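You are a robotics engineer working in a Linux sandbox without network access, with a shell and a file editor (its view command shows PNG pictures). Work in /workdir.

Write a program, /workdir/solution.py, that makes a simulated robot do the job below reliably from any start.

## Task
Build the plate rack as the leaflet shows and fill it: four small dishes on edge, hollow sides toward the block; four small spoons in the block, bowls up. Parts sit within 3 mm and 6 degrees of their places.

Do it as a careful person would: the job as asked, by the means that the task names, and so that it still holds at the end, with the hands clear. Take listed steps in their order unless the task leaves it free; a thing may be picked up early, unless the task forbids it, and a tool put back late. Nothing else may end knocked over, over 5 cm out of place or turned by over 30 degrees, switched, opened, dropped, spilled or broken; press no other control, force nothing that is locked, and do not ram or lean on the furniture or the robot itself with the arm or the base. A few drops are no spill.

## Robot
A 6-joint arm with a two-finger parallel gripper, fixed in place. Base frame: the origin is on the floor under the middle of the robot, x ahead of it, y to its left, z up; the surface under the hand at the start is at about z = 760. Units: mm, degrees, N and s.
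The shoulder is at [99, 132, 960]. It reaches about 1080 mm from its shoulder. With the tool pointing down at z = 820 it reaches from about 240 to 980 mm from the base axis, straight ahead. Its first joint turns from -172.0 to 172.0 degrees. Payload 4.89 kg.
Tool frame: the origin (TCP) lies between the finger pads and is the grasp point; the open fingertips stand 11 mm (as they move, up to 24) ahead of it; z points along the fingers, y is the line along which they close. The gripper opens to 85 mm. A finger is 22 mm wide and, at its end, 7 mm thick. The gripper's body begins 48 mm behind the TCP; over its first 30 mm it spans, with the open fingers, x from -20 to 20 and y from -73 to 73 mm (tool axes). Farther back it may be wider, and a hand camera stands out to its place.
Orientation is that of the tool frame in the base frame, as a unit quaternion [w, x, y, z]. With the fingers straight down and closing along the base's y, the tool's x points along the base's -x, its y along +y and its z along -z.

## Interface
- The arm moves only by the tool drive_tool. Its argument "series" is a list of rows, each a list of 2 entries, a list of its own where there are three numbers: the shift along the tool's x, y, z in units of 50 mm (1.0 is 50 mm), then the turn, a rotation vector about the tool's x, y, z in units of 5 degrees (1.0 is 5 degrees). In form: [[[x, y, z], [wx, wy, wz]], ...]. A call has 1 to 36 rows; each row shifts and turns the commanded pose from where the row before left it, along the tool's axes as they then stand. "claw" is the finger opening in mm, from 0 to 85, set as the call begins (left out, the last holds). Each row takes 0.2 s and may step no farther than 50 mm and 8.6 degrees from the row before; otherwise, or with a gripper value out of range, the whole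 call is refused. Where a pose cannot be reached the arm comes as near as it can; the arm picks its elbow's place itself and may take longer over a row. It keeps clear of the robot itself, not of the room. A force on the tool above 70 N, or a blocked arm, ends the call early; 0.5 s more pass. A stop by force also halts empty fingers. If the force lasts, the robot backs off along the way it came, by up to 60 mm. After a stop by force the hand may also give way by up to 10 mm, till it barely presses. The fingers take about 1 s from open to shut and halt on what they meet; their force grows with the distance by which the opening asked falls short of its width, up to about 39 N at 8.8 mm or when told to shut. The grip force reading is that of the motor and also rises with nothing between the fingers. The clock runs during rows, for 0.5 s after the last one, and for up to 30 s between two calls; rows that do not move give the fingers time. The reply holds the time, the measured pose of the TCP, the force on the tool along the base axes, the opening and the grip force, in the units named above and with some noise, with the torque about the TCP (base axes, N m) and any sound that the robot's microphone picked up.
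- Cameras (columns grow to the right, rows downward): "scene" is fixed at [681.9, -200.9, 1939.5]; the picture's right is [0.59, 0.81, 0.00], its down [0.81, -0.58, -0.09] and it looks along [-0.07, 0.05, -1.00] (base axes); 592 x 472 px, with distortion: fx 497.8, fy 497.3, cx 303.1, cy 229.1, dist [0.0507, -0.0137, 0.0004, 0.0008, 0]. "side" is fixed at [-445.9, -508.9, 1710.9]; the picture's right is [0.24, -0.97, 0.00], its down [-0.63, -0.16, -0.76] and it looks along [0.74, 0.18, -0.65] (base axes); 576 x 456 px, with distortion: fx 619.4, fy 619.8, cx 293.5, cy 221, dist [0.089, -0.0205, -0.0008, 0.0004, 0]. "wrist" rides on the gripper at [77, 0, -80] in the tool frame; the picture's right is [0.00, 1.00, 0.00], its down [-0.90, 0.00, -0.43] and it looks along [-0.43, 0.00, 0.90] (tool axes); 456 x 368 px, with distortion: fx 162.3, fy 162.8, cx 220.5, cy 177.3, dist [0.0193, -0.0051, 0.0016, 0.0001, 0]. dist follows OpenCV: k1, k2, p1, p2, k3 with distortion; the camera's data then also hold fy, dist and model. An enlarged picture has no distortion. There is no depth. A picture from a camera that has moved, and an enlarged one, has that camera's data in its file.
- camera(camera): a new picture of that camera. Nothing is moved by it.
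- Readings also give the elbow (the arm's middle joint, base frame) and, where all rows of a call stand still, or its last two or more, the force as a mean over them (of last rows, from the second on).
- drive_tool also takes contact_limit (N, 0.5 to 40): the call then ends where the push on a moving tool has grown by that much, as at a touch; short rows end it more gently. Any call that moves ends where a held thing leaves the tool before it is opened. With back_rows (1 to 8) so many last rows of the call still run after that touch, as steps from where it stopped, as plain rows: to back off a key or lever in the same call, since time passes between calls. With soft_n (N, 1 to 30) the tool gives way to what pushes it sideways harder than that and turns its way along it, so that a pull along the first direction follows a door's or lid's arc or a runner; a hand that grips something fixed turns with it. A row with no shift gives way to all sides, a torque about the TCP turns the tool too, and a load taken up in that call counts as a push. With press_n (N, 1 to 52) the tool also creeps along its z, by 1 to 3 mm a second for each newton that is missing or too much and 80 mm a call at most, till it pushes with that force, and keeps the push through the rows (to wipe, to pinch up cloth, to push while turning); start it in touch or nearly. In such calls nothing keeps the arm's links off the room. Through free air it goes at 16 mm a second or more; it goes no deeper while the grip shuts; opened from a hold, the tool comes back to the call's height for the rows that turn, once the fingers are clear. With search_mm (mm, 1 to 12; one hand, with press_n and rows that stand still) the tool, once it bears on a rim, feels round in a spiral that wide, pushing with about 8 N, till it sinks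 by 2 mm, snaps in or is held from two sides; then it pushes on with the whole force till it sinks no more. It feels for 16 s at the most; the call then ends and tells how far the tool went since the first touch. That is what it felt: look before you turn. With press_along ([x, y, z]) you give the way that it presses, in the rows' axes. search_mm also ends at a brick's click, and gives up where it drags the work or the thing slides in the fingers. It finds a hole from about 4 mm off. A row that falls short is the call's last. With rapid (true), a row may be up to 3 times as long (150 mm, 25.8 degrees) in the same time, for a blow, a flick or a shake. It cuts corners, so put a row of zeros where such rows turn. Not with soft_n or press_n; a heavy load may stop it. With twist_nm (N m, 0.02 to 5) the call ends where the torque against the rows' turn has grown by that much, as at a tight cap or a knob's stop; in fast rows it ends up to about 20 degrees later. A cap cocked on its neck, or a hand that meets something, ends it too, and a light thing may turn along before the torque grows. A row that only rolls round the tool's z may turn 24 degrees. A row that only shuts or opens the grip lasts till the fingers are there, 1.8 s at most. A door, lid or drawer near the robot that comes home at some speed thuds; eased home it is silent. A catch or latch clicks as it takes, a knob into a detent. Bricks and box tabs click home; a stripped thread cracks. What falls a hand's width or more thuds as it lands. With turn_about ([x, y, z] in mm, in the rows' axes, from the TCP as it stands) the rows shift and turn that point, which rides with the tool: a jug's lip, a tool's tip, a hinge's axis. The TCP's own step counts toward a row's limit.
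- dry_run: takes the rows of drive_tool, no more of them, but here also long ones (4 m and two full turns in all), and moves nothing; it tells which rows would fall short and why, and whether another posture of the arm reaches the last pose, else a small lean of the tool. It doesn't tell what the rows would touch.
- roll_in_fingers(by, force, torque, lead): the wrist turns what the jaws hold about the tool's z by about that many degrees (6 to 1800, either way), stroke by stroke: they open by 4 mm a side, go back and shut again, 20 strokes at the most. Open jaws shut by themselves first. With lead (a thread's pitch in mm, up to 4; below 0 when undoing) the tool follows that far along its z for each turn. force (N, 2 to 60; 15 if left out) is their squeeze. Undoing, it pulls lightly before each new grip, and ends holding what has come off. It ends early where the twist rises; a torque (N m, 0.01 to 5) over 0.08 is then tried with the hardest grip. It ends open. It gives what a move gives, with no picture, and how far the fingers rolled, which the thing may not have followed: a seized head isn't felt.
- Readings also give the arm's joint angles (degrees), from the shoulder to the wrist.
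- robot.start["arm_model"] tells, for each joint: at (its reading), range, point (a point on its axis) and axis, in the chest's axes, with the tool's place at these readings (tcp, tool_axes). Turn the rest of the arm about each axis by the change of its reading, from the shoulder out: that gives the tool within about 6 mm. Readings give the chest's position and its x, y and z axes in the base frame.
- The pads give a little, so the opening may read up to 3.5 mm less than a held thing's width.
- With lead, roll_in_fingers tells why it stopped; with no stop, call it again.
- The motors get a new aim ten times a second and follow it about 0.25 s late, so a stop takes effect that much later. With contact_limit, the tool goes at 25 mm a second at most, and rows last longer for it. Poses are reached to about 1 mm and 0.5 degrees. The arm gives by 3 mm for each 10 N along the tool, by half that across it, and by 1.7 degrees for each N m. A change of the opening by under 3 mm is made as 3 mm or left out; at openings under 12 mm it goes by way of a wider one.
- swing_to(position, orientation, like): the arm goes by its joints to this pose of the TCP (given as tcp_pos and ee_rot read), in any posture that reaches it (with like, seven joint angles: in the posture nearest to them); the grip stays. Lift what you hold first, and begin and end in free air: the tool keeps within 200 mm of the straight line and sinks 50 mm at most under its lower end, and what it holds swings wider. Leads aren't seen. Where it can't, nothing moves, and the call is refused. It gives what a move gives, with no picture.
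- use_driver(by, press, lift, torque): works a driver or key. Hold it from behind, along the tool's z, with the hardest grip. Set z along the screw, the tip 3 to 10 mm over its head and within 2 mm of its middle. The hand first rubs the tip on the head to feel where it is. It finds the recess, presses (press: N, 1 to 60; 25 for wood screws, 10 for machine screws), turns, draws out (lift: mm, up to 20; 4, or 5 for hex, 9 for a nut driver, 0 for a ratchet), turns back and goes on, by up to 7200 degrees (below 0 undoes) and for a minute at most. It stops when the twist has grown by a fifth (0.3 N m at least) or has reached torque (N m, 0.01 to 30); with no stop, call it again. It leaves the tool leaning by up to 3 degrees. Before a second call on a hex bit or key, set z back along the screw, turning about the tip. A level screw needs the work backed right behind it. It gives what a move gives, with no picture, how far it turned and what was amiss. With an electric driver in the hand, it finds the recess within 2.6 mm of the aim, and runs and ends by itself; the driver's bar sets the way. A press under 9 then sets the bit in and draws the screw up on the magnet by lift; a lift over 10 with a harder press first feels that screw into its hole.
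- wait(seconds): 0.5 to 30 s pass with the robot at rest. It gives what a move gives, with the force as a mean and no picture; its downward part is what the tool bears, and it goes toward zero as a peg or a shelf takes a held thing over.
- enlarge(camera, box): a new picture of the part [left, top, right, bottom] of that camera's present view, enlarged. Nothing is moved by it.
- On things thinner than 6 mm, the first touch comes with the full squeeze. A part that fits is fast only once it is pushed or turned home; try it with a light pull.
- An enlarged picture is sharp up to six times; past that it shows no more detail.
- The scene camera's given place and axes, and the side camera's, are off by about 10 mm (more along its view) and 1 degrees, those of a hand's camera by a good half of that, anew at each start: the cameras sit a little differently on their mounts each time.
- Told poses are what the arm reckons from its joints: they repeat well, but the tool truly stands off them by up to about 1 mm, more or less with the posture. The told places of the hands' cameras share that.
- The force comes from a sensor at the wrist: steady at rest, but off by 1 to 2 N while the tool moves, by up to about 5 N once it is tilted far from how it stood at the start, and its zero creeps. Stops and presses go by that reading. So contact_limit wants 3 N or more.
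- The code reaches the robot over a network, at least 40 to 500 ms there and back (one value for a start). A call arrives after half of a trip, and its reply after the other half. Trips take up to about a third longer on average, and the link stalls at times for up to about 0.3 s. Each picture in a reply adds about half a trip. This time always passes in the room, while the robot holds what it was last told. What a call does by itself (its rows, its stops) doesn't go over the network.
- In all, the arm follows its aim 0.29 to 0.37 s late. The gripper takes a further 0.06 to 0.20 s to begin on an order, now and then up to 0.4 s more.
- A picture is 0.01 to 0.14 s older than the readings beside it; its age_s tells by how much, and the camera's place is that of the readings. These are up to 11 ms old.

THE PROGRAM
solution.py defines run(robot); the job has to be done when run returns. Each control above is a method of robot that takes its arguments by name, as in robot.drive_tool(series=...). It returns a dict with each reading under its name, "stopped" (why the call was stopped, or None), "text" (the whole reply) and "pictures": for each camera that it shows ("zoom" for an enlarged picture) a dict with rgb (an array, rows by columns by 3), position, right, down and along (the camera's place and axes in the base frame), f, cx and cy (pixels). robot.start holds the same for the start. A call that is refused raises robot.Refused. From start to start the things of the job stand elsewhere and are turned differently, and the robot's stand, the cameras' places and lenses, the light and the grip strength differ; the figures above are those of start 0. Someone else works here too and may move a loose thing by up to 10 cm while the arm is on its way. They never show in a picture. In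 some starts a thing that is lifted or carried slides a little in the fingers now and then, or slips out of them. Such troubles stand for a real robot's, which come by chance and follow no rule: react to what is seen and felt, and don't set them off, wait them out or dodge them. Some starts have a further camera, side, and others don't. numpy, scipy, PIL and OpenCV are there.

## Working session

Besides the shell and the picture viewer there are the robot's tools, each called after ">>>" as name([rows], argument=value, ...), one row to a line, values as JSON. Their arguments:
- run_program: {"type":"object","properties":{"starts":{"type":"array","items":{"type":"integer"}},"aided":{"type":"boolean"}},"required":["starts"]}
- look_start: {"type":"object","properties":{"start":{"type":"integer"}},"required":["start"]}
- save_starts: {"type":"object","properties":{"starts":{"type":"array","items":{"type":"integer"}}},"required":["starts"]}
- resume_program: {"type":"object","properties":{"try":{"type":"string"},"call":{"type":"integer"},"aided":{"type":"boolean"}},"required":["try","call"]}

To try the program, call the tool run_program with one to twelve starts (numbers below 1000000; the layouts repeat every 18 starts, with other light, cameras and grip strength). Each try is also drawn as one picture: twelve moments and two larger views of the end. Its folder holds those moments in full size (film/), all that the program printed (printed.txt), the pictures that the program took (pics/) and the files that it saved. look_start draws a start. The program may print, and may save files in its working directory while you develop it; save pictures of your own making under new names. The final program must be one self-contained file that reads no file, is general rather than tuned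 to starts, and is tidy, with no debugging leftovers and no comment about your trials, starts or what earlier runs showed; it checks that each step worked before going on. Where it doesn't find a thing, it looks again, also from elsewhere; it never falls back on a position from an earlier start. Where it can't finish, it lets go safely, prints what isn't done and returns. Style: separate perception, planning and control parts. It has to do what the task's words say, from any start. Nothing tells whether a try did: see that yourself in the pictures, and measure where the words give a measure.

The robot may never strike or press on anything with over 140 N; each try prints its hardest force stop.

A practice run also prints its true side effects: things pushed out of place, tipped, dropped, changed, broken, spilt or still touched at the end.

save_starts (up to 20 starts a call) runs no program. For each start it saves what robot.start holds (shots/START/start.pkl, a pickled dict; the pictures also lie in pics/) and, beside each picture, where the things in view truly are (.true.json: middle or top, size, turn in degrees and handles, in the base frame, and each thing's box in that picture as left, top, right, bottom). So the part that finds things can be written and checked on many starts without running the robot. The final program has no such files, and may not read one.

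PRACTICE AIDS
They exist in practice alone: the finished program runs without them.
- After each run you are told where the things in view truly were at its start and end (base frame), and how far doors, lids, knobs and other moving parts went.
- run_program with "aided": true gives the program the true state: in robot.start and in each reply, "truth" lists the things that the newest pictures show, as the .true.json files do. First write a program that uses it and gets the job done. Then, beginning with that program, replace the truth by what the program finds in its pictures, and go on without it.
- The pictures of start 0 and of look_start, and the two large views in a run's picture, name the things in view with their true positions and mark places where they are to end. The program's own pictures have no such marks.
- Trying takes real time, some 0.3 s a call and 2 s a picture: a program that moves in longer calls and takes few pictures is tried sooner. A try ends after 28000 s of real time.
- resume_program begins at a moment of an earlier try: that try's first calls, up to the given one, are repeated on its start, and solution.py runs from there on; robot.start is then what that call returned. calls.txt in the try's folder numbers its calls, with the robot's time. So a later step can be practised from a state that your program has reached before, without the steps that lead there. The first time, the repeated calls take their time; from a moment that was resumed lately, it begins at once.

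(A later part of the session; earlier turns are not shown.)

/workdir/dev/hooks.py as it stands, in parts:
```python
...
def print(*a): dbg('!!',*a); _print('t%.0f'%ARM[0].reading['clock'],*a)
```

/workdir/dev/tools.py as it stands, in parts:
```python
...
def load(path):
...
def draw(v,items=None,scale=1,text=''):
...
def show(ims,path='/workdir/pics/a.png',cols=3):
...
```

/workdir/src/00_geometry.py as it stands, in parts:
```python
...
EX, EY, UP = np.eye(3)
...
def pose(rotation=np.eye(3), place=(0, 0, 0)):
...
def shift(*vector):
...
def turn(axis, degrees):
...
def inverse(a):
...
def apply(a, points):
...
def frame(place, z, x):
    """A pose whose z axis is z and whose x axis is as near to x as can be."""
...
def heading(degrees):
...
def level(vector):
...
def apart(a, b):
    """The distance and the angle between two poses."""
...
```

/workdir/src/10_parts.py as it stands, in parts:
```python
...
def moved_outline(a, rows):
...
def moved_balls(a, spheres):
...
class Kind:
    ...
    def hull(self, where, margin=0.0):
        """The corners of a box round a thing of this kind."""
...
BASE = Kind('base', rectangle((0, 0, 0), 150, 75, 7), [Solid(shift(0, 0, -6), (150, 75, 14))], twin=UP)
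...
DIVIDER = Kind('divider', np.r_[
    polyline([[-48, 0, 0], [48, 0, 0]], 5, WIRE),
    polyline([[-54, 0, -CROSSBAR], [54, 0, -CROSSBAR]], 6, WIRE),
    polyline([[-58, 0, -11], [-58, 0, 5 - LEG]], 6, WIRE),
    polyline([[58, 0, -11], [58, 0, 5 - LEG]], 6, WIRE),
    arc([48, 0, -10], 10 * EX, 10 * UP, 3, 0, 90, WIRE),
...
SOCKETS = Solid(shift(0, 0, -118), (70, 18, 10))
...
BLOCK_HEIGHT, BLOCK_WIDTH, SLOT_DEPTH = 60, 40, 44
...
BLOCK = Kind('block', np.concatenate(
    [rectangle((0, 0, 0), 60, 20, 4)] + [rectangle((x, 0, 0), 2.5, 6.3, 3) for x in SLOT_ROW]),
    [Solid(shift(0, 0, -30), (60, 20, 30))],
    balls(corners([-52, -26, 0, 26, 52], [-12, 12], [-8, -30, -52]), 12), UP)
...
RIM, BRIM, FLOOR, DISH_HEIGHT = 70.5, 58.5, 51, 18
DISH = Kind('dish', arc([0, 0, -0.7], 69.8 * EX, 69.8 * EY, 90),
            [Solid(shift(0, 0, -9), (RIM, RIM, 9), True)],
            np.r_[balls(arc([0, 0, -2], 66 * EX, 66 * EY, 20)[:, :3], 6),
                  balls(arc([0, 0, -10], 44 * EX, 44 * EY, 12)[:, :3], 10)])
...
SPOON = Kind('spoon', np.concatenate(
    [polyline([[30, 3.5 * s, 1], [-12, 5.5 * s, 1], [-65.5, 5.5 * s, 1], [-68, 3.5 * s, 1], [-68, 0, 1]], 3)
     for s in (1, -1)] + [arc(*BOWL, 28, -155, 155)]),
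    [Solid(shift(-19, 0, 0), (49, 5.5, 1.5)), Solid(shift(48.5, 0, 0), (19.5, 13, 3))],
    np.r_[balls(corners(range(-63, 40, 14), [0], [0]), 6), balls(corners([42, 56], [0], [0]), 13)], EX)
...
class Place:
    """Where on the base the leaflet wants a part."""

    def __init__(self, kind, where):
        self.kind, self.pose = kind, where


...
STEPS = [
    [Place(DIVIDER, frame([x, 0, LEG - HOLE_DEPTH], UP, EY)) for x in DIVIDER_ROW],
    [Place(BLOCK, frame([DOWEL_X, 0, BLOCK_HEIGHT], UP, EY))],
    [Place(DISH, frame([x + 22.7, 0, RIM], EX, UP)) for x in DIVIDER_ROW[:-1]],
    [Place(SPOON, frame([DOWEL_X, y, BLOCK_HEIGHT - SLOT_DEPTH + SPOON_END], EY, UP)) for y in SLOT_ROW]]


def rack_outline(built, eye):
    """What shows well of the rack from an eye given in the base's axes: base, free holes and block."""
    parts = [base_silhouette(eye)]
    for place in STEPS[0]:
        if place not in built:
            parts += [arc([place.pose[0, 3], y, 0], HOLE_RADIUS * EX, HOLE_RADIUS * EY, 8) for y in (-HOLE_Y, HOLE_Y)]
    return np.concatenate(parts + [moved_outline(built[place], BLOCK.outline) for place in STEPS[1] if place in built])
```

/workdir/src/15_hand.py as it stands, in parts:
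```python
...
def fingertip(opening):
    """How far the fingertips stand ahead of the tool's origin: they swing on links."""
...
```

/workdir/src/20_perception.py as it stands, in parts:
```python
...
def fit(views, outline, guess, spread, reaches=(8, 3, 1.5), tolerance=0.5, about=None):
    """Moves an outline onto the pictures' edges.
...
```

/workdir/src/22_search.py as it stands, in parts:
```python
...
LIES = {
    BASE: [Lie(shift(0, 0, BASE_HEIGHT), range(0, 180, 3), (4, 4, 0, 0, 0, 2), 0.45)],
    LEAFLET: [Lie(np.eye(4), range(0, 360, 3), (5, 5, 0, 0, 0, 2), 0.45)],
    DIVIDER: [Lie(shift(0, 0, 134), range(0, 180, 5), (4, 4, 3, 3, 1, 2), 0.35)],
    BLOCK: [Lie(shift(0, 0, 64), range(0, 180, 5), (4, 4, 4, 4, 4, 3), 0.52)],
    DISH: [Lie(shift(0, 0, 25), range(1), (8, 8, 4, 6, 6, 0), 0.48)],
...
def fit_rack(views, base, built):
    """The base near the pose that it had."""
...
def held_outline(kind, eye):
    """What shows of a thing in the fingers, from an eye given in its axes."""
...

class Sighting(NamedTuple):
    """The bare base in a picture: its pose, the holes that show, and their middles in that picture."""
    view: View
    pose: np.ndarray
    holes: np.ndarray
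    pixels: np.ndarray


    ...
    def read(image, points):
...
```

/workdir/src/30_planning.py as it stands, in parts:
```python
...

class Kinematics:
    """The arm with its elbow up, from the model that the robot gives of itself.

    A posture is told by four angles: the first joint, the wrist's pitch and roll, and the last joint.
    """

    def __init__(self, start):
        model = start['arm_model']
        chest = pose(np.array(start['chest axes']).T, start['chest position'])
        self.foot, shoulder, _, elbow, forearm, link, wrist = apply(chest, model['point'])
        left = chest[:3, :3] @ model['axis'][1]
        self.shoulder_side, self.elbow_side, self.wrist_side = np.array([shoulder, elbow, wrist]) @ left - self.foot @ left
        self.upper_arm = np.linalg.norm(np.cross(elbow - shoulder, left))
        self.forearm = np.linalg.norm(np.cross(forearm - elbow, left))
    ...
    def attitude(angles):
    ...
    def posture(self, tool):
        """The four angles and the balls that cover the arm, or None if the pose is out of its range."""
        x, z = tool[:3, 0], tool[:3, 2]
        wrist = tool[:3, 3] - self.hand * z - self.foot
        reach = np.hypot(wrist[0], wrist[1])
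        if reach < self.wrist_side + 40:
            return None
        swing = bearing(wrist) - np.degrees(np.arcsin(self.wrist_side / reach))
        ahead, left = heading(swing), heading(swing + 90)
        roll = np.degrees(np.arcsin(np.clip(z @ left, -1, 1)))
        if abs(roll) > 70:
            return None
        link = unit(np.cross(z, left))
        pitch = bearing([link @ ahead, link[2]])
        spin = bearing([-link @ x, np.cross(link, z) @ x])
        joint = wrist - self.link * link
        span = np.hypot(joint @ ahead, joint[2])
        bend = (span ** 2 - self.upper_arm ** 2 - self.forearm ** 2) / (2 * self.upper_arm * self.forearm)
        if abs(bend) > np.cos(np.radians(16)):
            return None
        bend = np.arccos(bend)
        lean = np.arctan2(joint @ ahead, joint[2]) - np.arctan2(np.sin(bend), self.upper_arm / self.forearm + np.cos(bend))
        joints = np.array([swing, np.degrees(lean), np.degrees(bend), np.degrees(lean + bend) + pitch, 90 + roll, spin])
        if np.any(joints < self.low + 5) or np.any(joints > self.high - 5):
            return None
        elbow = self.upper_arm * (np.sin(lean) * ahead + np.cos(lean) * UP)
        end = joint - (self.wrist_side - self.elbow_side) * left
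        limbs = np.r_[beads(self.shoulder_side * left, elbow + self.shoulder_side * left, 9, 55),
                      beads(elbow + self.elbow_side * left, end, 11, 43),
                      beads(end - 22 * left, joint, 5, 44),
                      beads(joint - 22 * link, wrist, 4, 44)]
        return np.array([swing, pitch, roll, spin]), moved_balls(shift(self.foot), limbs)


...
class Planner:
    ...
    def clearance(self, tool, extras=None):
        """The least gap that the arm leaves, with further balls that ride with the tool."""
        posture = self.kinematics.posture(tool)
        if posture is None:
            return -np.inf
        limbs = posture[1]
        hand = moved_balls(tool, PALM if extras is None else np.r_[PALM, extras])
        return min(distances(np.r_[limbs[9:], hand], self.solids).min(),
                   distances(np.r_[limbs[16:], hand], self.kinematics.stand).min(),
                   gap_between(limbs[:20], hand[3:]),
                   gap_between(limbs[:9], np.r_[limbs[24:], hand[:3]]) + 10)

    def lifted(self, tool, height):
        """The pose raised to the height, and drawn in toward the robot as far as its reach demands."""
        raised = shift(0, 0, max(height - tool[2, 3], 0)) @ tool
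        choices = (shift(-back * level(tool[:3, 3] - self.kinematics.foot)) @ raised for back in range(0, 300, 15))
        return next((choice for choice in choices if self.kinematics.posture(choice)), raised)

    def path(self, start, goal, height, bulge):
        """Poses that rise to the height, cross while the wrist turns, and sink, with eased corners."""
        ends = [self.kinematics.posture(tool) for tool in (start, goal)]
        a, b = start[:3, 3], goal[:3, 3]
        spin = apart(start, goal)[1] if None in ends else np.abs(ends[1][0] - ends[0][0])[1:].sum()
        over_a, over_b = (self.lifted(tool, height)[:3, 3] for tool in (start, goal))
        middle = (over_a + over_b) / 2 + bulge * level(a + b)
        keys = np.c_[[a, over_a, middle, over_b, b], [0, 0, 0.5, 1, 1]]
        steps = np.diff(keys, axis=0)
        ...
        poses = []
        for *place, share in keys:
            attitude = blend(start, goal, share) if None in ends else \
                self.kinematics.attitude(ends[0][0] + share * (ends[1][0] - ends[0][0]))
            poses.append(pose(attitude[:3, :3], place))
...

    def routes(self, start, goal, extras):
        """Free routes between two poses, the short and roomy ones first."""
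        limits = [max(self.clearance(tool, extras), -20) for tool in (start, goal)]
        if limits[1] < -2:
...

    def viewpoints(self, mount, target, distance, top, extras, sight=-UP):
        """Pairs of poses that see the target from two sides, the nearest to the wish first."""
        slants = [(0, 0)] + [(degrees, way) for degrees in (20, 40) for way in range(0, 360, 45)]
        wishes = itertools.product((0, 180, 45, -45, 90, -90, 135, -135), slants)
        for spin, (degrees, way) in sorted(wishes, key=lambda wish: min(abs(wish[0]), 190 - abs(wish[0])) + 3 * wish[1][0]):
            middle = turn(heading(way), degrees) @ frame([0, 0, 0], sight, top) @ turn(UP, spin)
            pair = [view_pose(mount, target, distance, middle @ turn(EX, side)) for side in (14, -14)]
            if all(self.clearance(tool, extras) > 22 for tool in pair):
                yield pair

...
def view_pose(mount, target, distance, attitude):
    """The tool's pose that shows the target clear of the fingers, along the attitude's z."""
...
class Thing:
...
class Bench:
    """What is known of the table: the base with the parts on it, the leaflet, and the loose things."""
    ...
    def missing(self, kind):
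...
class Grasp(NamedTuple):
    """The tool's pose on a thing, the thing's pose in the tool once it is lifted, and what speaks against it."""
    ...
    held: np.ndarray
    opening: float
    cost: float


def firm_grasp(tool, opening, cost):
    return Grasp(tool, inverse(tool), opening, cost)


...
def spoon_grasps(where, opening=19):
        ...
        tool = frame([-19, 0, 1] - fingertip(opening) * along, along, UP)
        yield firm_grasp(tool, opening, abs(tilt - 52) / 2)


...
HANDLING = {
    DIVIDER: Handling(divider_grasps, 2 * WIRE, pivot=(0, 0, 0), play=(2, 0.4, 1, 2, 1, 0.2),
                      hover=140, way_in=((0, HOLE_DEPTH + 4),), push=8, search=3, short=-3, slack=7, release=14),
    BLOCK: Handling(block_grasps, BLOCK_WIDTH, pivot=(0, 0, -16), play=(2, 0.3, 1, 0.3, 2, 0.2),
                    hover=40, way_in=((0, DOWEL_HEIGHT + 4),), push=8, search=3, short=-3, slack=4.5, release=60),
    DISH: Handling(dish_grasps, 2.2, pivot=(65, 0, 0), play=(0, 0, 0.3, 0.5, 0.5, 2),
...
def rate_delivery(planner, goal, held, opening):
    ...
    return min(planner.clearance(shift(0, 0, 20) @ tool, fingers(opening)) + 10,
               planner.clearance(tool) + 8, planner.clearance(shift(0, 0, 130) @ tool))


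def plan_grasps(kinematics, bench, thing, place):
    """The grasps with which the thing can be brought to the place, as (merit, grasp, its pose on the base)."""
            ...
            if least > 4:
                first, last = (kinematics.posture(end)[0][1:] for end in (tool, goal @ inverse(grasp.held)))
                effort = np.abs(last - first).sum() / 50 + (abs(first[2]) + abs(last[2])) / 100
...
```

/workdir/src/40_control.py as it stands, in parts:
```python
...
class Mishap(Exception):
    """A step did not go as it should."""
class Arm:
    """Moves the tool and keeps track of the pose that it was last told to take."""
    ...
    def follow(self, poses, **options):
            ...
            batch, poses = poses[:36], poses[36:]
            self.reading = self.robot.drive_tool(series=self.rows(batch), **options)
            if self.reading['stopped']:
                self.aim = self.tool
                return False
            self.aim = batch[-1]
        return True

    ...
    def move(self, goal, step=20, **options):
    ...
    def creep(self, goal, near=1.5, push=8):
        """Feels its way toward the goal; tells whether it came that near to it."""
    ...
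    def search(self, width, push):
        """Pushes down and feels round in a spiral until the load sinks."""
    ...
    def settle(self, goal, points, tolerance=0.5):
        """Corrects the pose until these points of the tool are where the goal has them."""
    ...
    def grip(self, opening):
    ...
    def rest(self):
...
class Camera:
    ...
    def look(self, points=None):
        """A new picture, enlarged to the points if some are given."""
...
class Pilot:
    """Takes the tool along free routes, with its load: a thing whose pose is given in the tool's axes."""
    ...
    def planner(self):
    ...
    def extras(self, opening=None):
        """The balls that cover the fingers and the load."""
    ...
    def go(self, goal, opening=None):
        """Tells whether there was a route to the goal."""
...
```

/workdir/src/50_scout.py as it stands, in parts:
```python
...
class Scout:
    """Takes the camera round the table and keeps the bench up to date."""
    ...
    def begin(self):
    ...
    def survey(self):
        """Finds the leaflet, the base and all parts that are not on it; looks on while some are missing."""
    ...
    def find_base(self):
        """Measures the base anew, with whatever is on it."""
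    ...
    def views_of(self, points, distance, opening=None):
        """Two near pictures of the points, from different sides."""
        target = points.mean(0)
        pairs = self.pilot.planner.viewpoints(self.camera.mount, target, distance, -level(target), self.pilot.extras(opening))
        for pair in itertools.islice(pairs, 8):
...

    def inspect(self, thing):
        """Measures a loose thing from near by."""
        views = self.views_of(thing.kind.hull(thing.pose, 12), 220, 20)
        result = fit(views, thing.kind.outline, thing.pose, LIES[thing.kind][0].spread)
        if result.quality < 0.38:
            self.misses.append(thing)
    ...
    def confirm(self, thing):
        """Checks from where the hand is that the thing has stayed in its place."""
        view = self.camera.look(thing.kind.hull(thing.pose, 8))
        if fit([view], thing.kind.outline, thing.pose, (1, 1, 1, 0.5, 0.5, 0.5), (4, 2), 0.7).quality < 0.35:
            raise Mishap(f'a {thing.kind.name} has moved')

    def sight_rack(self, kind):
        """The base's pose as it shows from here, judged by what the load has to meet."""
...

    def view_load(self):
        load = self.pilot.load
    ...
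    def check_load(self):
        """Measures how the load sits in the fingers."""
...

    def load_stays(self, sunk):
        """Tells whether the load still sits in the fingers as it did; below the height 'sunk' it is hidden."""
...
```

```bash
cd /workdir; grep -h "inspect divider" runs/026_start*/debug.txt | awk '{printf "%s ", $7}'; echo;  grep -B1 "not where" runs/026_start12/debug.txt; awk '$1>="t545" && $1<="t730" && length($1)==4' runs/026_start12/debug.txt | cut -c1-150; grep -h "fit_rack" runs/026_start0/debug.txt | cut -c1-100
```

```text
q0.44 q0.42 q0.38 q0.41 q0.49 q0.42 q0.43 q0.39 q0.41 q0.44 q0.46 q0.36 q0.45 q0.45 q0.12 q0.41 q0.50 q0.41 q0.48 q0.48 q0.46 q0.48 
t204   fit inspect divider [33, 34] q0.36 n158 [-1.8   1.32  1.04] [ 0.01  0.19 -0.27]
t204 !! Divider: a divider is not where it was seen.
--
t426   fit inspect divider [70, 71] q0.12 n140 [-2.23 -3.58  0.16] [-1.96 -0.    0.32]
t426 !! Divider: a divider is not where it was seen.
t545   creep True [ 0.29 -0.34  0.24] rot [ 0.14 -0.17 -0.06] F [0.0, -1.0, 0.0]
t556   creep False [ 0.19 -0.34 15.34] rot [-0.09  0.17  0.02] F [0.7, -0.7, 0.9]
t575   search [-3.1  0.5 -4.9]
t576   load [97] q0.52 [-0.44  0.02  0.16] [-1.6   0.24  0.04]
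t586   creep False [-0.83  0.55 14.37] rot [ 0.06 -0.41 -0.27] F [0.3, -0.5, 0.3]
t604   search [  0.4   2.4 -10.1]
t604   fit load_stays 77 [98] q0.43 n41 [-0.86  0.16  0.04] [1.16 1.72 0.53]
t604 == release divider w 5.4
t608 grip 14 [ 476.1 -240.9  900.9] F [0.41, -0.67, 1.04] w 13.9  
t610   fit sees divider [99] q0.41 n61 [-0.3  -1.46 -0.69] [ 1.38  2.8  -2.33]
t610 == pick divider w 13.9
t618   fit inspect divider [100, 101] q0.50 n158 [-0.47  0.41  2.15] [-0.03 -0.35  0.22]
t623   fit confirm divider [102] q0.53 n64 [0.2  0.15 0.17] [-0.12 -0.11  0.05]
t630   creep True [0.13 0.15 0.43] rot [ 0.12 -0.25 -0.13] F [0.5, -0.5, 1.4]
t632 grip 0 [ 254.2 -524.4  900.5] F [0.54, -0.97, 1.55] w 5.4  
t637 == deliver divider w 5.4
t641   load [103] q0.61 [ 0.86 -0.19 -0.43] [ 0.19 -0.8  -0.08]
t646   fit fit_rack 144 [104] q0.73 n134 [0.72 9.17 0.  ] [ 0.    0.   -0.53]
t646 !! Divider: the base has moved.
t646 == recover  w 5.4
t661   find rack 0.7s 0.68(458,-278,780) 0.38(691,-135,780)
t672   fit fit_rack 144 [108] q0.56 n144 [ 0.41 -0.48  0.  ] [ 0.    0.   -0.03]
t672   fit fit_rack 144 [109] q0.66 n144 [-0.27 -0.46  0.  ] [ 0.    0.   -0.07]
t672 == deliver divider w 5.4
t680   load [110] q0.55 [ 0.39 -0.06 -0.17] [ 0.74  0.04 -0.02]
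t685   fit fit_rack 144 [111] q0.70 n140 [-0.57  0.32  0.  ] [0.   0.   0.03]
t685   load [112] q0.51 [-0.15  0.02  0.03] [-0.03 -0.11 -0.04]
t689   creep True [-0.01 -0.67  0.99] rot [0.19 0.18 0.1 ] F [-0.1, -0.8, 0.3]
t700   creep False [ 0.59 -0.07 15.09] rot [-0.11 -0.25 -0.18] F [0.2, -0.8, 0.5]
t720   search [  0.3   1.2 -16.1]
t720   fit load_stays 75 [113] q0.54 n41 [-0.73  0.14  0.11] [ 0.67 -0.92 -0.59]
t720 == release divider w 5.4
t723 grip 14 [ 464.9 -272.8  896.2] F [-0.06, -0.09, 1.61] w 13.9  
t726   fit sees divider [114] q0.56 n67 [-1.02 -2.82 -0.78] [ 1.18 -1.29  0.89]
t726 == pick block w 13.9
t179   fit fit_rack 208 [29] q0.69 n199 [-0.06  0.65  0.  ] [ 0.    0.   -0.03]
t238   fit fit_rack 192 [37] q0.66 n181 [-0.15  1.1   0.  ] [ 0.    0.   -0.22]
t317   fit fit_rack 176 [45] q0.61 n172 [-2.1  -0.72  0.  ] [ 0.    0.   -1.13]
t394   fit fit_rack 160 [53] q0.67 n152 [-2.45 -0.91  0.  ] [ 0.    0.   -0.07]
t468   fit fit_rack 144 [61] q0.58 n138 [-3.07  0.23  0.  ] [0.   0.   1.17]
t516   fit fit_rack 128 [68] q0.66 n111 [-3.03  0.39  0.  ] [0.  0.  1.2]
t576   fit fit_rack 256 [75] q0.57 n256 [-3.61  1.02  0.  ] [0.   0.   1.15]
```

```bash
cd /workdir; cat > dev/t25.py <<'E'
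exec(open('dev/tools.py').read().split("if __name__")[0])
for s in (1,12):
    K=Kinematics(pickle.load(open(f'shots/{s}/start.pkl','rb')))
    sol,a,g,ex=pickle.load(open(f'runs/026_start{s}/stuck.pkl','rb'))[0]
    print(a[:3,3],a[:3,2],K.foot,K.low,K.high)
    lo,hi=K.low.copy(),K.high.copy(); K.low=lo-100; K.high=hi+100
    import inspect
    for d in (0,20,45):
        t=a@shift(0,0,d); p=K.posture(t); w=t[:3,3]-K.hand*t[:3,2]-K.foot; print(d,None if p is None else p[0],np.hypot(*w[:2]),K.wrist_side,w[2])
E
python3 dev/t25.py; cat > dev/t26.py <<'E'
exec(open('dev/tools.py').read().split("if __name__")[0])
ims=[]
for run in ('026_start1','026_start12'):
    L=load(run)
    ims+=[draw(v,None,1,str(v.index)) for v in L if v.caller=='sees' and len(v.fits[0][0])==len(SPOON.outline)][:4]
show(ims,cols=4)
E
python3 dev/t26.py
```

```text
[ 404.97 -204.    900.15] [ 0.46 -0.53 -0.71] [ 60.1  -0.3 959.9] [-170.  -95.    2.  -66. -170. -175.] [170. 112. 164. 273. 170. 175.]
0 [-50.83  44.57   1.09  -2.44] 245.72394951576342 134.07985000000002 112.66689430644362
20 [-50.73  44.57   1.02  -2.37] 257.7959858253111 134.07985000000002 98.42111476518414
45 [-50.62  44.57   0.95  -2.29] 273.1503870580564 134.07985000000002 80.61389033860985
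[ 329.86 -289.48  901.71] [ 0.5  -0.42 -0.75] [ 60.   -0.1 960.1] [-170.  -95.    2.  -66. -170. -175.] [170. 112. 164. 273. 170. 175.]
0 [-85.93  31.31  28.24 -38.11] 238.28883209643183 134.11322 123.82427881255933
20 [-83.34  32.46  26.87 -35.63] 251.1972781231726 134.11322 108.77032745638905
45 [-80.5   33.62  25.32 -32.98] 267.3683432973954 134.11322 89.9528882611761
```

View /workdir/pics/a.png

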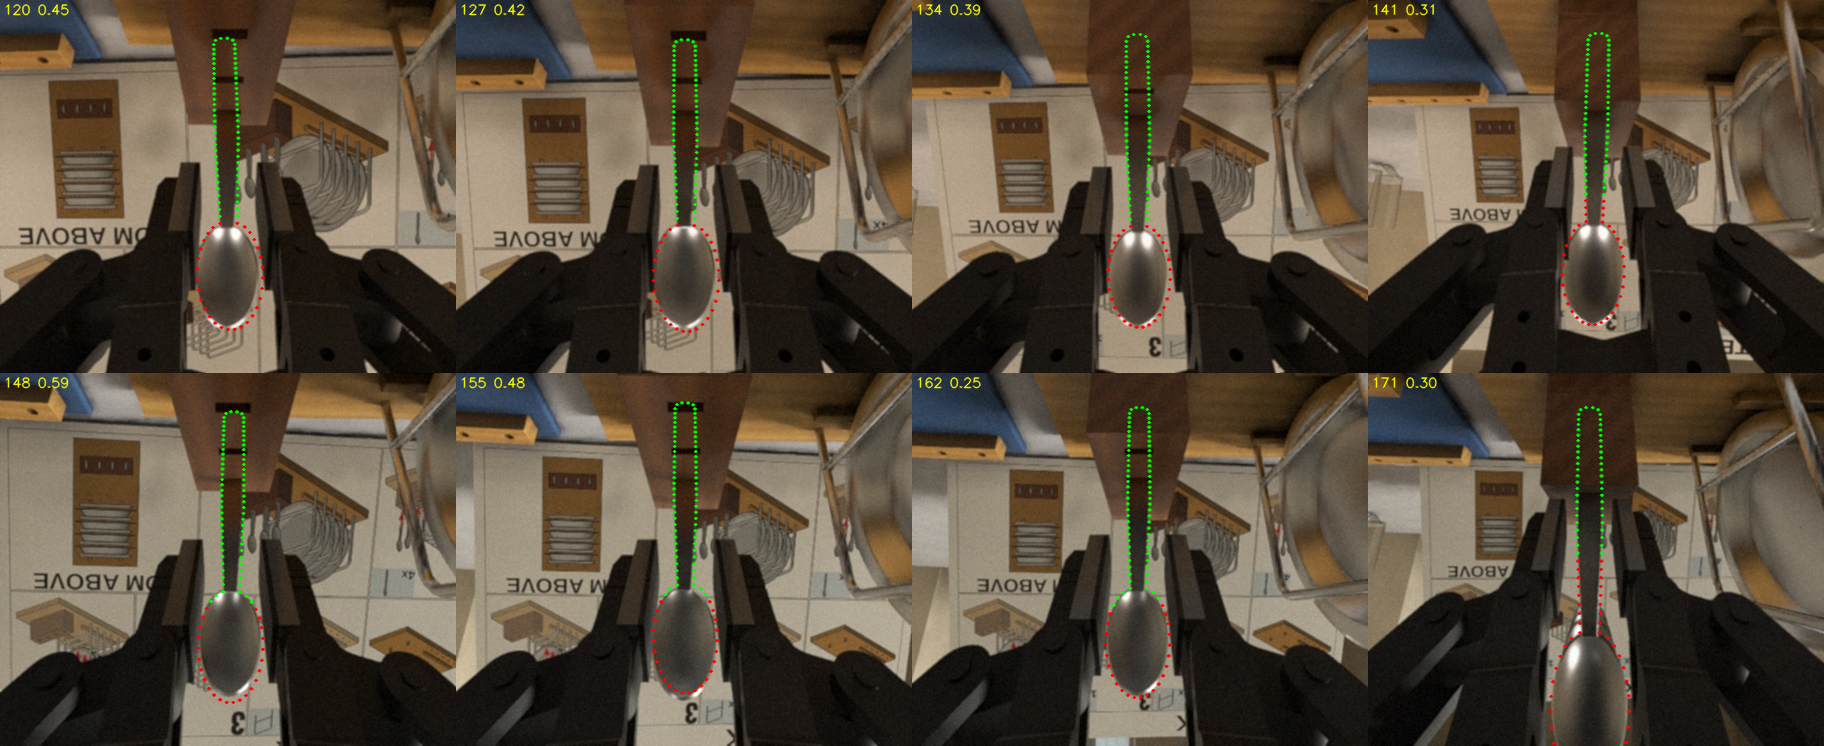

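```bash
cd /workdir; python3 - <<'E'
def sub(p,a,b):
    s=open(p).read(); assert a in s,(p,a); open(p,'w').write(s.replace(a,b))
P='src/30_planning.py'
sub(P,'''class Kinematics:
    """The arm with its elbow up, from the model that the robot gives of itself.

    A posture is told by four angles: the first joint, the wrist's pitch and roll, and the last joint.
    """
''','''class Posture(NamedTuple):
    angles: np.ndarray      # the first joint, the wrist's pitch and roll, and the last joint
    limbs: np.ndarray       # balls that cover the arm
    spare: float            # the angle that is left to the nearest limit


class Kinematics:
    """The arm with its elbow up, from the model that the robot gives of itself."""
''')
sub(P,'''"""The four angles and the balls that cover the arm, or None if the pose is out of its range."""''','''"""The arm's posture at a pose of the tool, or None if that is out of its range."""''')
sub(P,'''        if abs(roll) > 70:
''','''        if abs(roll) > 80:
''')
sub(P,"if abs(bend) > np.cos(np.radians(16)):","if abs(bend) >= 1:")
sub(P,'''        if np.any(joints < self.low + 5) or np.any(joints > self.high - 5):
            return None
''','''        spare = min(*joints - self.low, *self.high - joints, joints[2] - 11, 75 - abs(roll))
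        if spare < -3:
            return None
''')
sub(P,"return np.array([swing, pitch, roll, spin]), moved_balls(shift(self.foot), limbs)","return Posture(np.array([swing, pitch, roll, spin]), moved_balls(shift(self.foot), limbs), spare)")
sub(P,'''"""The least gap that the arm leaves, with further balls that ride with the tool."""''','''"""The least gap that the arm leaves, with further balls that ride with the tool.

        A joint's limit counts like a thing in the way.
        """''')
sub(P,"limbs = posture[1]","limbs = posture.limbs")
sub(P,'''hand[:3]]) + 10)''','''hand[:3]]) + 10,
                   8 * (posture.spare - 4))''')
sub(P,'''        choices = (shift(-back * level(tool[:3, 3] - self.kinematics.foot)) @ raised for back in range(0, 300, 15))
        return next((choice for choice in choices if self.kinematics.posture(choice)), raised)
''','''        for back in range(0, 300, 15) if height > tool[2, 3] else []:
            choice = shift(-back * level(tool[:3, 3] - self.kinematics.foot)) @ raised
            posture = self.kinematics.posture(choice)
            if posture and posture.spare > 7:
                return choice
        return raised
''')
sub(P,"np.abs(ends[1][0] - ends[0][0])[1:].sum()","np.abs(ends[1].angles - ends[0].angles)[1:].sum()")
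sub(P,"self.kinematics.attitude(ends[0][0] + share * (ends[1][0] - ends[0][0]))","self.kinematics.attitude((1 - share) * ends[0].angles + share * ends[1].angles)")
sub(P,"max(self.clearance(tool, extras), -20)","max(self.clearance(tool, extras), -60)")
sub(P,'''               planner.clearance(tool) + 8, planner.clearance(shift(0, 0, 130) @ tool))''','''               planner.clearance(tool) + 8, planner.clearance(tool @ shift(0, 0, -30)) + 25,
               planner.clearance(shift(0, 0, 130) @ tool))''')
sub(P,"(kinematics.posture(end)[0][1:] for","(kinematics.posture(end).angles[1:] for")
sub(P,'''    def viewpoints(self, mount, target, distance, top, extras, sight=-UP):
        """Pairs of poses that see the target from two sides, the nearest to the wish first."""''','''    def viewpoints(self, mount, target, distance, extras):
        """Pairs of poses that see the target from two sides, the nearest and most upright first."""''')
sub(P,'''        wishes = itertools.product((0, 180, 45, -45, 90, -90, 135, -135), slants)
        for spin, (degrees, way) in sorted(wishes, key=lambda wish: min(abs(wish[0]), 190 - abs(wish[0])) + 3 * wish[1][0]):
            middle = turn(heading(way), degrees) @ frame([0, 0, 0], sight, top) @ turn(UP, spin)
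            pair = [view_pose(mount, target, distance, middle @ turn(EX, side)) for side in (14, -14)]
''','''        wishes = sorted(itertools.product((0, 180, 45, -45, 90, -90, 135, -135), slants),
                        key=lambda wish: min(abs(wish[0]), 190 - abs(wish[0])) + 3 * wish[1][0])
        for further, (spin, (degrees, way)) in itertools.product((0, 80, 170), wishes):
            middle = turn(heading(way), degrees) @ frame([0, 0, 0], -UP, -level(target)) @ turn(UP, spin)
            pair = [view_pose(mount, target, distance + further, middle @ turn(EX, side)) for side in (14, -14)]
''')
sub(P,'''    opening: float
    cost: float


def firm_grasp(tool, opening, cost):
    return Grasp(tool, inverse(tool), opening, cost)''','''    opening: float
    cost: float
    slack: float = 3    # how far short of that pose the hand may be stopped


def firm_grasp(tool, *details):
    return Grasp(tool, inverse(tool), *details)''')
sub(P,"yield firm_grasp(tool, opening, abs(tilt - 52) / 2)","yield firm_grasp(tool, opening, abs(tilt - 50) / 2, 6)")
sub(P,"search=3","search=2.5")
P='src/10_parts.py'
sub(P,'''    """Where on the base the leaflet wants a part."""

    def __init__(self, kind, where):
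        self.kind, self.pose = kind, where
''','''    """Where on the base the leaflet wants a part, and the height below which it is hidden there."""

    def __init__(self, kind, where, sunk=0):
        self.kind, self.pose, self.sunk = kind, where, sunk
''')
sub(P,"SPOON_END], EY, UP)) for","SPOON_END], EY, UP), BLOCK_HEIGHT) for")
sub(P,'''def rack_outline(''','''def above(height, where, rows):
    """The rows of an outline that lie above a height when it has that pose."""
    return rows[apply(where, rows[:, :3])[:, 2] > height]


def rack_outline(''')
P='src/40_control.py'
sub(P,'''            self.reading = self.robot.drive_tool(series=self.rows(batch), **options)
''','''            try:
                self.reading = self.robot.drive_tool(series=self.rows(batch), **options)
            except self.robot.Refused as refusal:
                raise Mishap(f'a move was refused: {refusal}') from refusal
''')
P='src/50_scout.py'
sub(P,"viewpoints(self.camera.mount, target, distance, -level(target), self.pilot.extras(opening))","viewpoints(self.camera.mount, target, distance, self.pilot.extras(opening))")
sub(P,'''        result = fit(views, thing.kind.outline, thing.pose, LIES[thing.kind][0].spread)
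        if result.quality < 0.38:''','''        lie = LIES[thing.kind][0]
        result = fit(views, thing.kind.outline, thing.pose, lie.spread)
        if result.quality < 0.75 * lie.least:''')
sub(P,"(4, 2), 0.7).quality < 0.35:","(4, 2), 0.7).quality < 0.3:")
s=open(P).read(); a=s.index('    def sight_rack'); b=s.index('    def view_load')
s=s[:a]+'''    def follow_base(self, least=0.0):
        """Keeps up with the base, which slides easily; shifts below 'least' are put down to the view."""
        bench = self.bench
        result = fit_rack([self.camera.look(BASE.hull(bench.base, 10))], bench.base, bench.built)
        if result.quality < 0.48:
            raise Mishap('the base has moved')
        if np.abs(BASE.hull(result.pose) - BASE.hull(bench.base)).max() > least:
            bench.base = result.pose

    def sight_slots(self):
        """The base's pose as the block's slots show it from here."""
        base, seat = self.bench.base, self.bench.built[STEPS[1][0]]
        view = self.camera.look(BLOCK.hull(base @ seat, 10))
        result = fit([view], moved_outline(seat, BLOCK.outline), base, (2, 2, 0, 0, 0, 1), about=base @ seat)
        if result.quality < 0.35:
            raise Mishap('the base has moved')
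        return result.pose

'''+s[b:]
a=s.index('    def load_stays')
s=s[:a]+'''    def load_stays(self, place):
        """Tells whether the load, sunk into its place, still sits in the fingers as it did."""
        load, view = self.pilot.load, self.view_load()
        where = view.tool @ load.pose
        rows = above(self.bench.base[2, 3] + place.sunk, where, held_outline(load.kind, apply(inverse(where), view.eye[:3, 3])))
        return fit([view], rows, where, (2, 1, 1, 2, 2, 1), (5, 2), 0.7).quality > 0.3

    def sees(self, place):
        """Tells whether the part that was just let go stands in its place; in doubt it looks from two more sides."""
        where = self.bench.base @ self.bench.built[place]
        points = place.kind.hull(where, 10)
        view = self.camera.look(points)
        if place.kind is SPOON:
            view.opening = None
        return stands([view], place, self.bench) > 0.35 or stands(self.views_of(points, 240), place, self.bench) > 0.3
'''
open(P,'w').write(s)
P='src/22_search.py'
sub(P,'''class Sighting(''','''def stands(views, place, bench):
    """How well the views show a part in its place on the rack, where it may lean a little."""
    where, kind = bench.base @ bench.built[place], place.kind
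    rows = above(bench.base[2, 3] + (DISH_TOP if kind is DISH else place.sunk), where, kind.outline)
    foot = pose(bench.base[:3, :3], [*where[:2, 3], bench.base[2, 3] + place.sunk])
    return fit(views, rows, where, (3 if kind is DISH else 1.5, 1.5, 1.5, 2.5, 2.5, 2), (12, 5, 2), 0.7, about=foot).quality


class Sighting(''')
sub(P,"(DISH_TOP if kind is DISH else place.sunk)","(RIM if kind is DISH else place.sunk)")
E
cat > src/60_build.py <<'E'


# ----------------------------------------------------------------------------------------
# The job: building
# ----------------------------------------------------------------------------------------


class Builder:
    """Works through the leaflet's steps."""

    def __init__(self, robot):
        self.arm, self.bench = Arm(robot), Bench()
        self.pilot = Pilot(self.arm, self.bench)
        self.scout = Scout(self.pilot)
        self.seat = self.origin = None

    def build(self):
        self.scout.begin()
        for step in STEPS:
            for place in self.ordered(step):
                self.fill(place)
        self.rise()

    def ordered(self, step):
        """Spoons go in from the robot's side, so the farthest slot comes first."""
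        if step[0].kind is not SPOON:
            return step
        return sorted(step, key=lambda place: -np.linalg.norm((self.bench.base @ place.pose)[:2, 3]))

    def fill(self, place):
        for attempt in range(8):
            try:
                if attempt:
                    self.recover(give_back=attempt % 3 == 0)
                if place not in self.bench.built:
                    if not self.pilot.load:
                        self.pick(place)
                    self.deliver(place)
                    self.release(place)
                self.check(place)
                return
            except Mishap as mishap:
                print(f'{place.kind.name.capitalize()}: {mishap}.')
        raise Mishap(f'a {place.kind.name} could not be set in')

    def holds(self):
        load = self.pilot.load
        return load is not None and abs(self.arm.opening - HANDLING[load.kind].width) < 1.5

    def rise(self):
        arm = self.arm
        arm.move(self.pilot.planner.lifted(arm.aim, min(self.bench.table + 300, arm.aim[2, 3] + 130)), 10)

    def recover(self, give_back):
        """Gets clear, and looks anew at whatever may have changed."""
        self.arm.rest()
        if not self.holds():
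            self.let_go(self.arm.opening + 10)
        self.rise()
        self.scout.find_base()
        if self.pilot.load and give_back:
            self.give_back()
        if not self.pilot.load:
            self.scout.survey()

    def let_go(self, opening):
        self.arm.grip(min(opening, 85))
        self.pilot.load = None
        self.arm.move(self.arm.aim @ shift(0, 0, -45), 9)

    def give_back(self):
        """Sets the load down where it was taken."""
        kind = self.pilot.load.kind
        if self.pilot.go(shift(0, 0, 130) @ self.origin):
            self.arm.creep(self.origin)
            self.let_go(HANDLING[kind].release)

    def choose(self, place):
        """The loose thing that is best taken for the place."""
        merits = {}
        for thing in self.bench.loose:
            plans = plan_grasps(self.pilot.kinematics, self.bench, thing, place) if thing.kind is place.kind else []
            if plans:
                merits[thing] = plans[0][0] - apart(thing.pose, self.bench.base)[0] / 20
        if not merits:
            raise Mishap(f'no {place.kind.name} can be taken')
        return max(merits, key=merits.get)

    def pick(self, place):
        arm, thing = self.arm, self.choose(place)
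        self.scout.inspect(thing)
        for _, grasp, self.seat in plan_grasps(self.pilot.kinematics, self.bench, thing, place)[:8]:
            tool = thing.pose @ grasp.tool
            if self.pilot.go(tool @ shift(0, 0, -40), grasp.opening):
                break
        else:
            raise Mishap(f'no way was found to a {thing.kind.name}')
        self.scout.confirm(thing)
        near = tool @ shift(0, 0, -fingertip(grasp.opening) - 4)
        arm.move(near, 8)
        arm.settle(near, [[0, 0, fingertip(grasp.opening)]])
        if not arm.creep(tool, grasp.slack):
            raise Mishap(f'the fingers met something beside a {thing.kind.name}')
        arm.grip(0)
        held = shift((inverse(arm.tool) @ tool)[:3, 3] * [1, 0, 1]) @ grasp.held
        self.pilot.load, self.origin = Thing(thing.kind, held), arm.tool
        self.bench.loose.remove(thing)
        if thing.kind is DIVIDER:
            self.bench.fixtures.append(SOCKETS._replace(pose=thing.pose @ SOCKETS.pose))
        arm.move(shift(0, 0, 40) @ arm.aim, 5)
        arm.move(shift(0, 0, 110 if thing.kind is DIVIDER else 90) @ arm.aim, 15)
        if not self.holds():
            raise Mishap('it is not in the fingers as it should be')

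    def deliver(self, place):
        arm, load, handling, base = self.arm, self.pilot.load, HANDLING[place.kind], self.bench.base

        def carrying(along, up, across=0.0):
            return base @ shift(along, across, up) @ self.seat @ inverse(load.pose)

        along, up = handling.way_in[0]
        if not self.pilot.go(carrying(along, handling.hover)):
            raise Mishap('no way was found to carry it')
        if handling.hover > up + 60:
            self.scout.check_load()
            if not (self.pilot.go(carrying(along, handling.hover)) and self.pilot.go(carrying(along, up + 10))):
                raise Mishap('no way was found to lower it')
        if place.kind is SPOON:
            base = self.scout.sight_slots()
        else:
            self.scout.follow_base(3 if place.kind is DISH else 0)
            base = self.bench.base
        self.scout.check_load()
        for along, up in handling.way_in:
            if not arm.creep(carrying(along, up), 4):
                raise Mishap('it met something on its way in')
        foot = load.kind.hull(load.pose)
        foot = foot[np.argsort(apply(arm.tool, foot)[:, 2])[:4]]
        for across in (0, 1.5, -1.5, 3, -3) if place.kind is SPOON else (0, 0, 0):
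            arm.move(carrying(0, up, across), 6)
            arm.settle(carrying(0, up, across), foot)
            goal = carrying(0, handling.short, across)
            if not arm.creep(goal, handling.slack, handling.push) and handling.search:
                arm.search(handling.search, handling.push)
            if not self.holds():
                raise Mishap('it has left the fingers')
            if apart(arm.tool, goal)[0] < handling.slack and (place.kind is DISH or self.scout.load_stays(place)):
                return
            arm.move(shift(0, 0, carrying(0, up)[2, 3] - arm.aim[2, 3]) @ arm.aim, 6)
            if handling.search:
                self.scout.follow_base()
                base = self.bench.base
            self.scout.check_load()
        raise Mishap('it does not go in')

    def release(self, place):
        self.let_go(HANDLING[place.kind].release)
        self.bench.built[place] = self.seat
        if HANDLING[place.kind].search:
            self.scout.follow_base()

    def check(self, place):
        if not self.scout.sees(place):
            del self.bench.built[place]
            raise Mishap('it is not in its place')

    def give_up(self):
        """Sets down what is held and takes the hand clear."""
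        try:
            self.arm.rest()
            if self.holds():
                self.rise()
                self.give_back()
            self.rise()
        except Mishap as mishap:
            print(f'While clearing up: {mishap}.')


def run(robot):
    builder = Builder(robot)
    try:
        builder.build()
    except Mishap as mishap:
        builder.give_up()
        left = [f'{builder.bench.missing(kind)} x {kind.name}' for kind in HANDLING if builder.bench.missing(kind)]
        print(f'Not done, since {mishap}. Not on the rack: {", ".join(left) or "nothing"}.')
E
cat > dev/t27.py <<'E'
exec(open('dev/tools.py').read().split("if __name__")[0])
for run in ('026_start1','026_start12'):
    L=load(run); b=Bench(); out=[]
    for v in L:
        if v.caller=='sight_rack' and v.fits: b.base=v.fits[-1][1]
        if v.caller=='sees':
            o,P,q=v.fits[0]; kind={len(k.outline):k for k in HANDLING}[len(o)]
            places=[p for s in STEPS for p in s if p.kind is kind]; p=min(places,key=lambda p:apart(b.base@p.pose,P)[0]); seat=min((p.pose@t for t in kind.twins),key=lambda t:apart(b.base@t,P)[1])
            if kind is SPOON: v.opening=None
            b.built={p:seat}; a=stands([v],p,b)
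            d=shift(30,0,0) if kind is DIVIDER else shift(0,-30,0) if kind is SPOON else shift(-60,0,0)
            b.built={p:d@seat}; out.append('%s %.2f/%.2f'%(kind.name[:2],a,stands([v],p,b)))
    print(out)
E
python3 dev/t27.py; python3 dev/t20.py | tail -18 | tr '\n' ';'
```

```text
['di 0.54/0.00', 'di 0.56/0.22', 'di 0.62/0.25', 'di 0.59/0.20', 'di 0.50/0.11', 'bl 0.77/0.19', 'sp 0.67/0.51', 'sp 0.75/0.56', 'sp 0.68/0.16', 'sp 0.70/0.35']
['di 0.55/0.04', 'di 0.61/0.32', 'di 0.57/0.18', 'di 0.33/0.10', 'di 0.57/0.15', 'bl 0.83/0.31', 'sp 0.67/0.25', 'sp 0.65/0.36', 'sp 0.71/0.11', 'sp 0.73/0.62']
0 [1042.   26.] 982 5 18;1 [995.   7.] 934 11 18;2 [1005.   10.] 945 9 18;3 [986. -35.] 926 5 18;4 [1085.  -74.] 1027 4 18;5 [1048. -105.] 993 4 18;6 [938. -48.] 879 6 18;7 [1025.  -77.] 967 5 18;8 [1053.   85.] 996 8 17;9 [1120.  -12.] 1060 3 18;10 [924. -37.] 864 6 20;11 [1046.   17.] 986 8 18;12 [890. -91.] 834 6 20;13 [1101.  -14.] 1041 8 18;14 [1008.   22.] 948 6 18;15 [1071.  -59.] 1012 8 18;16 [1028. -126.] 976 5 18;17 [1003.  -38.] 943 7 18;
```

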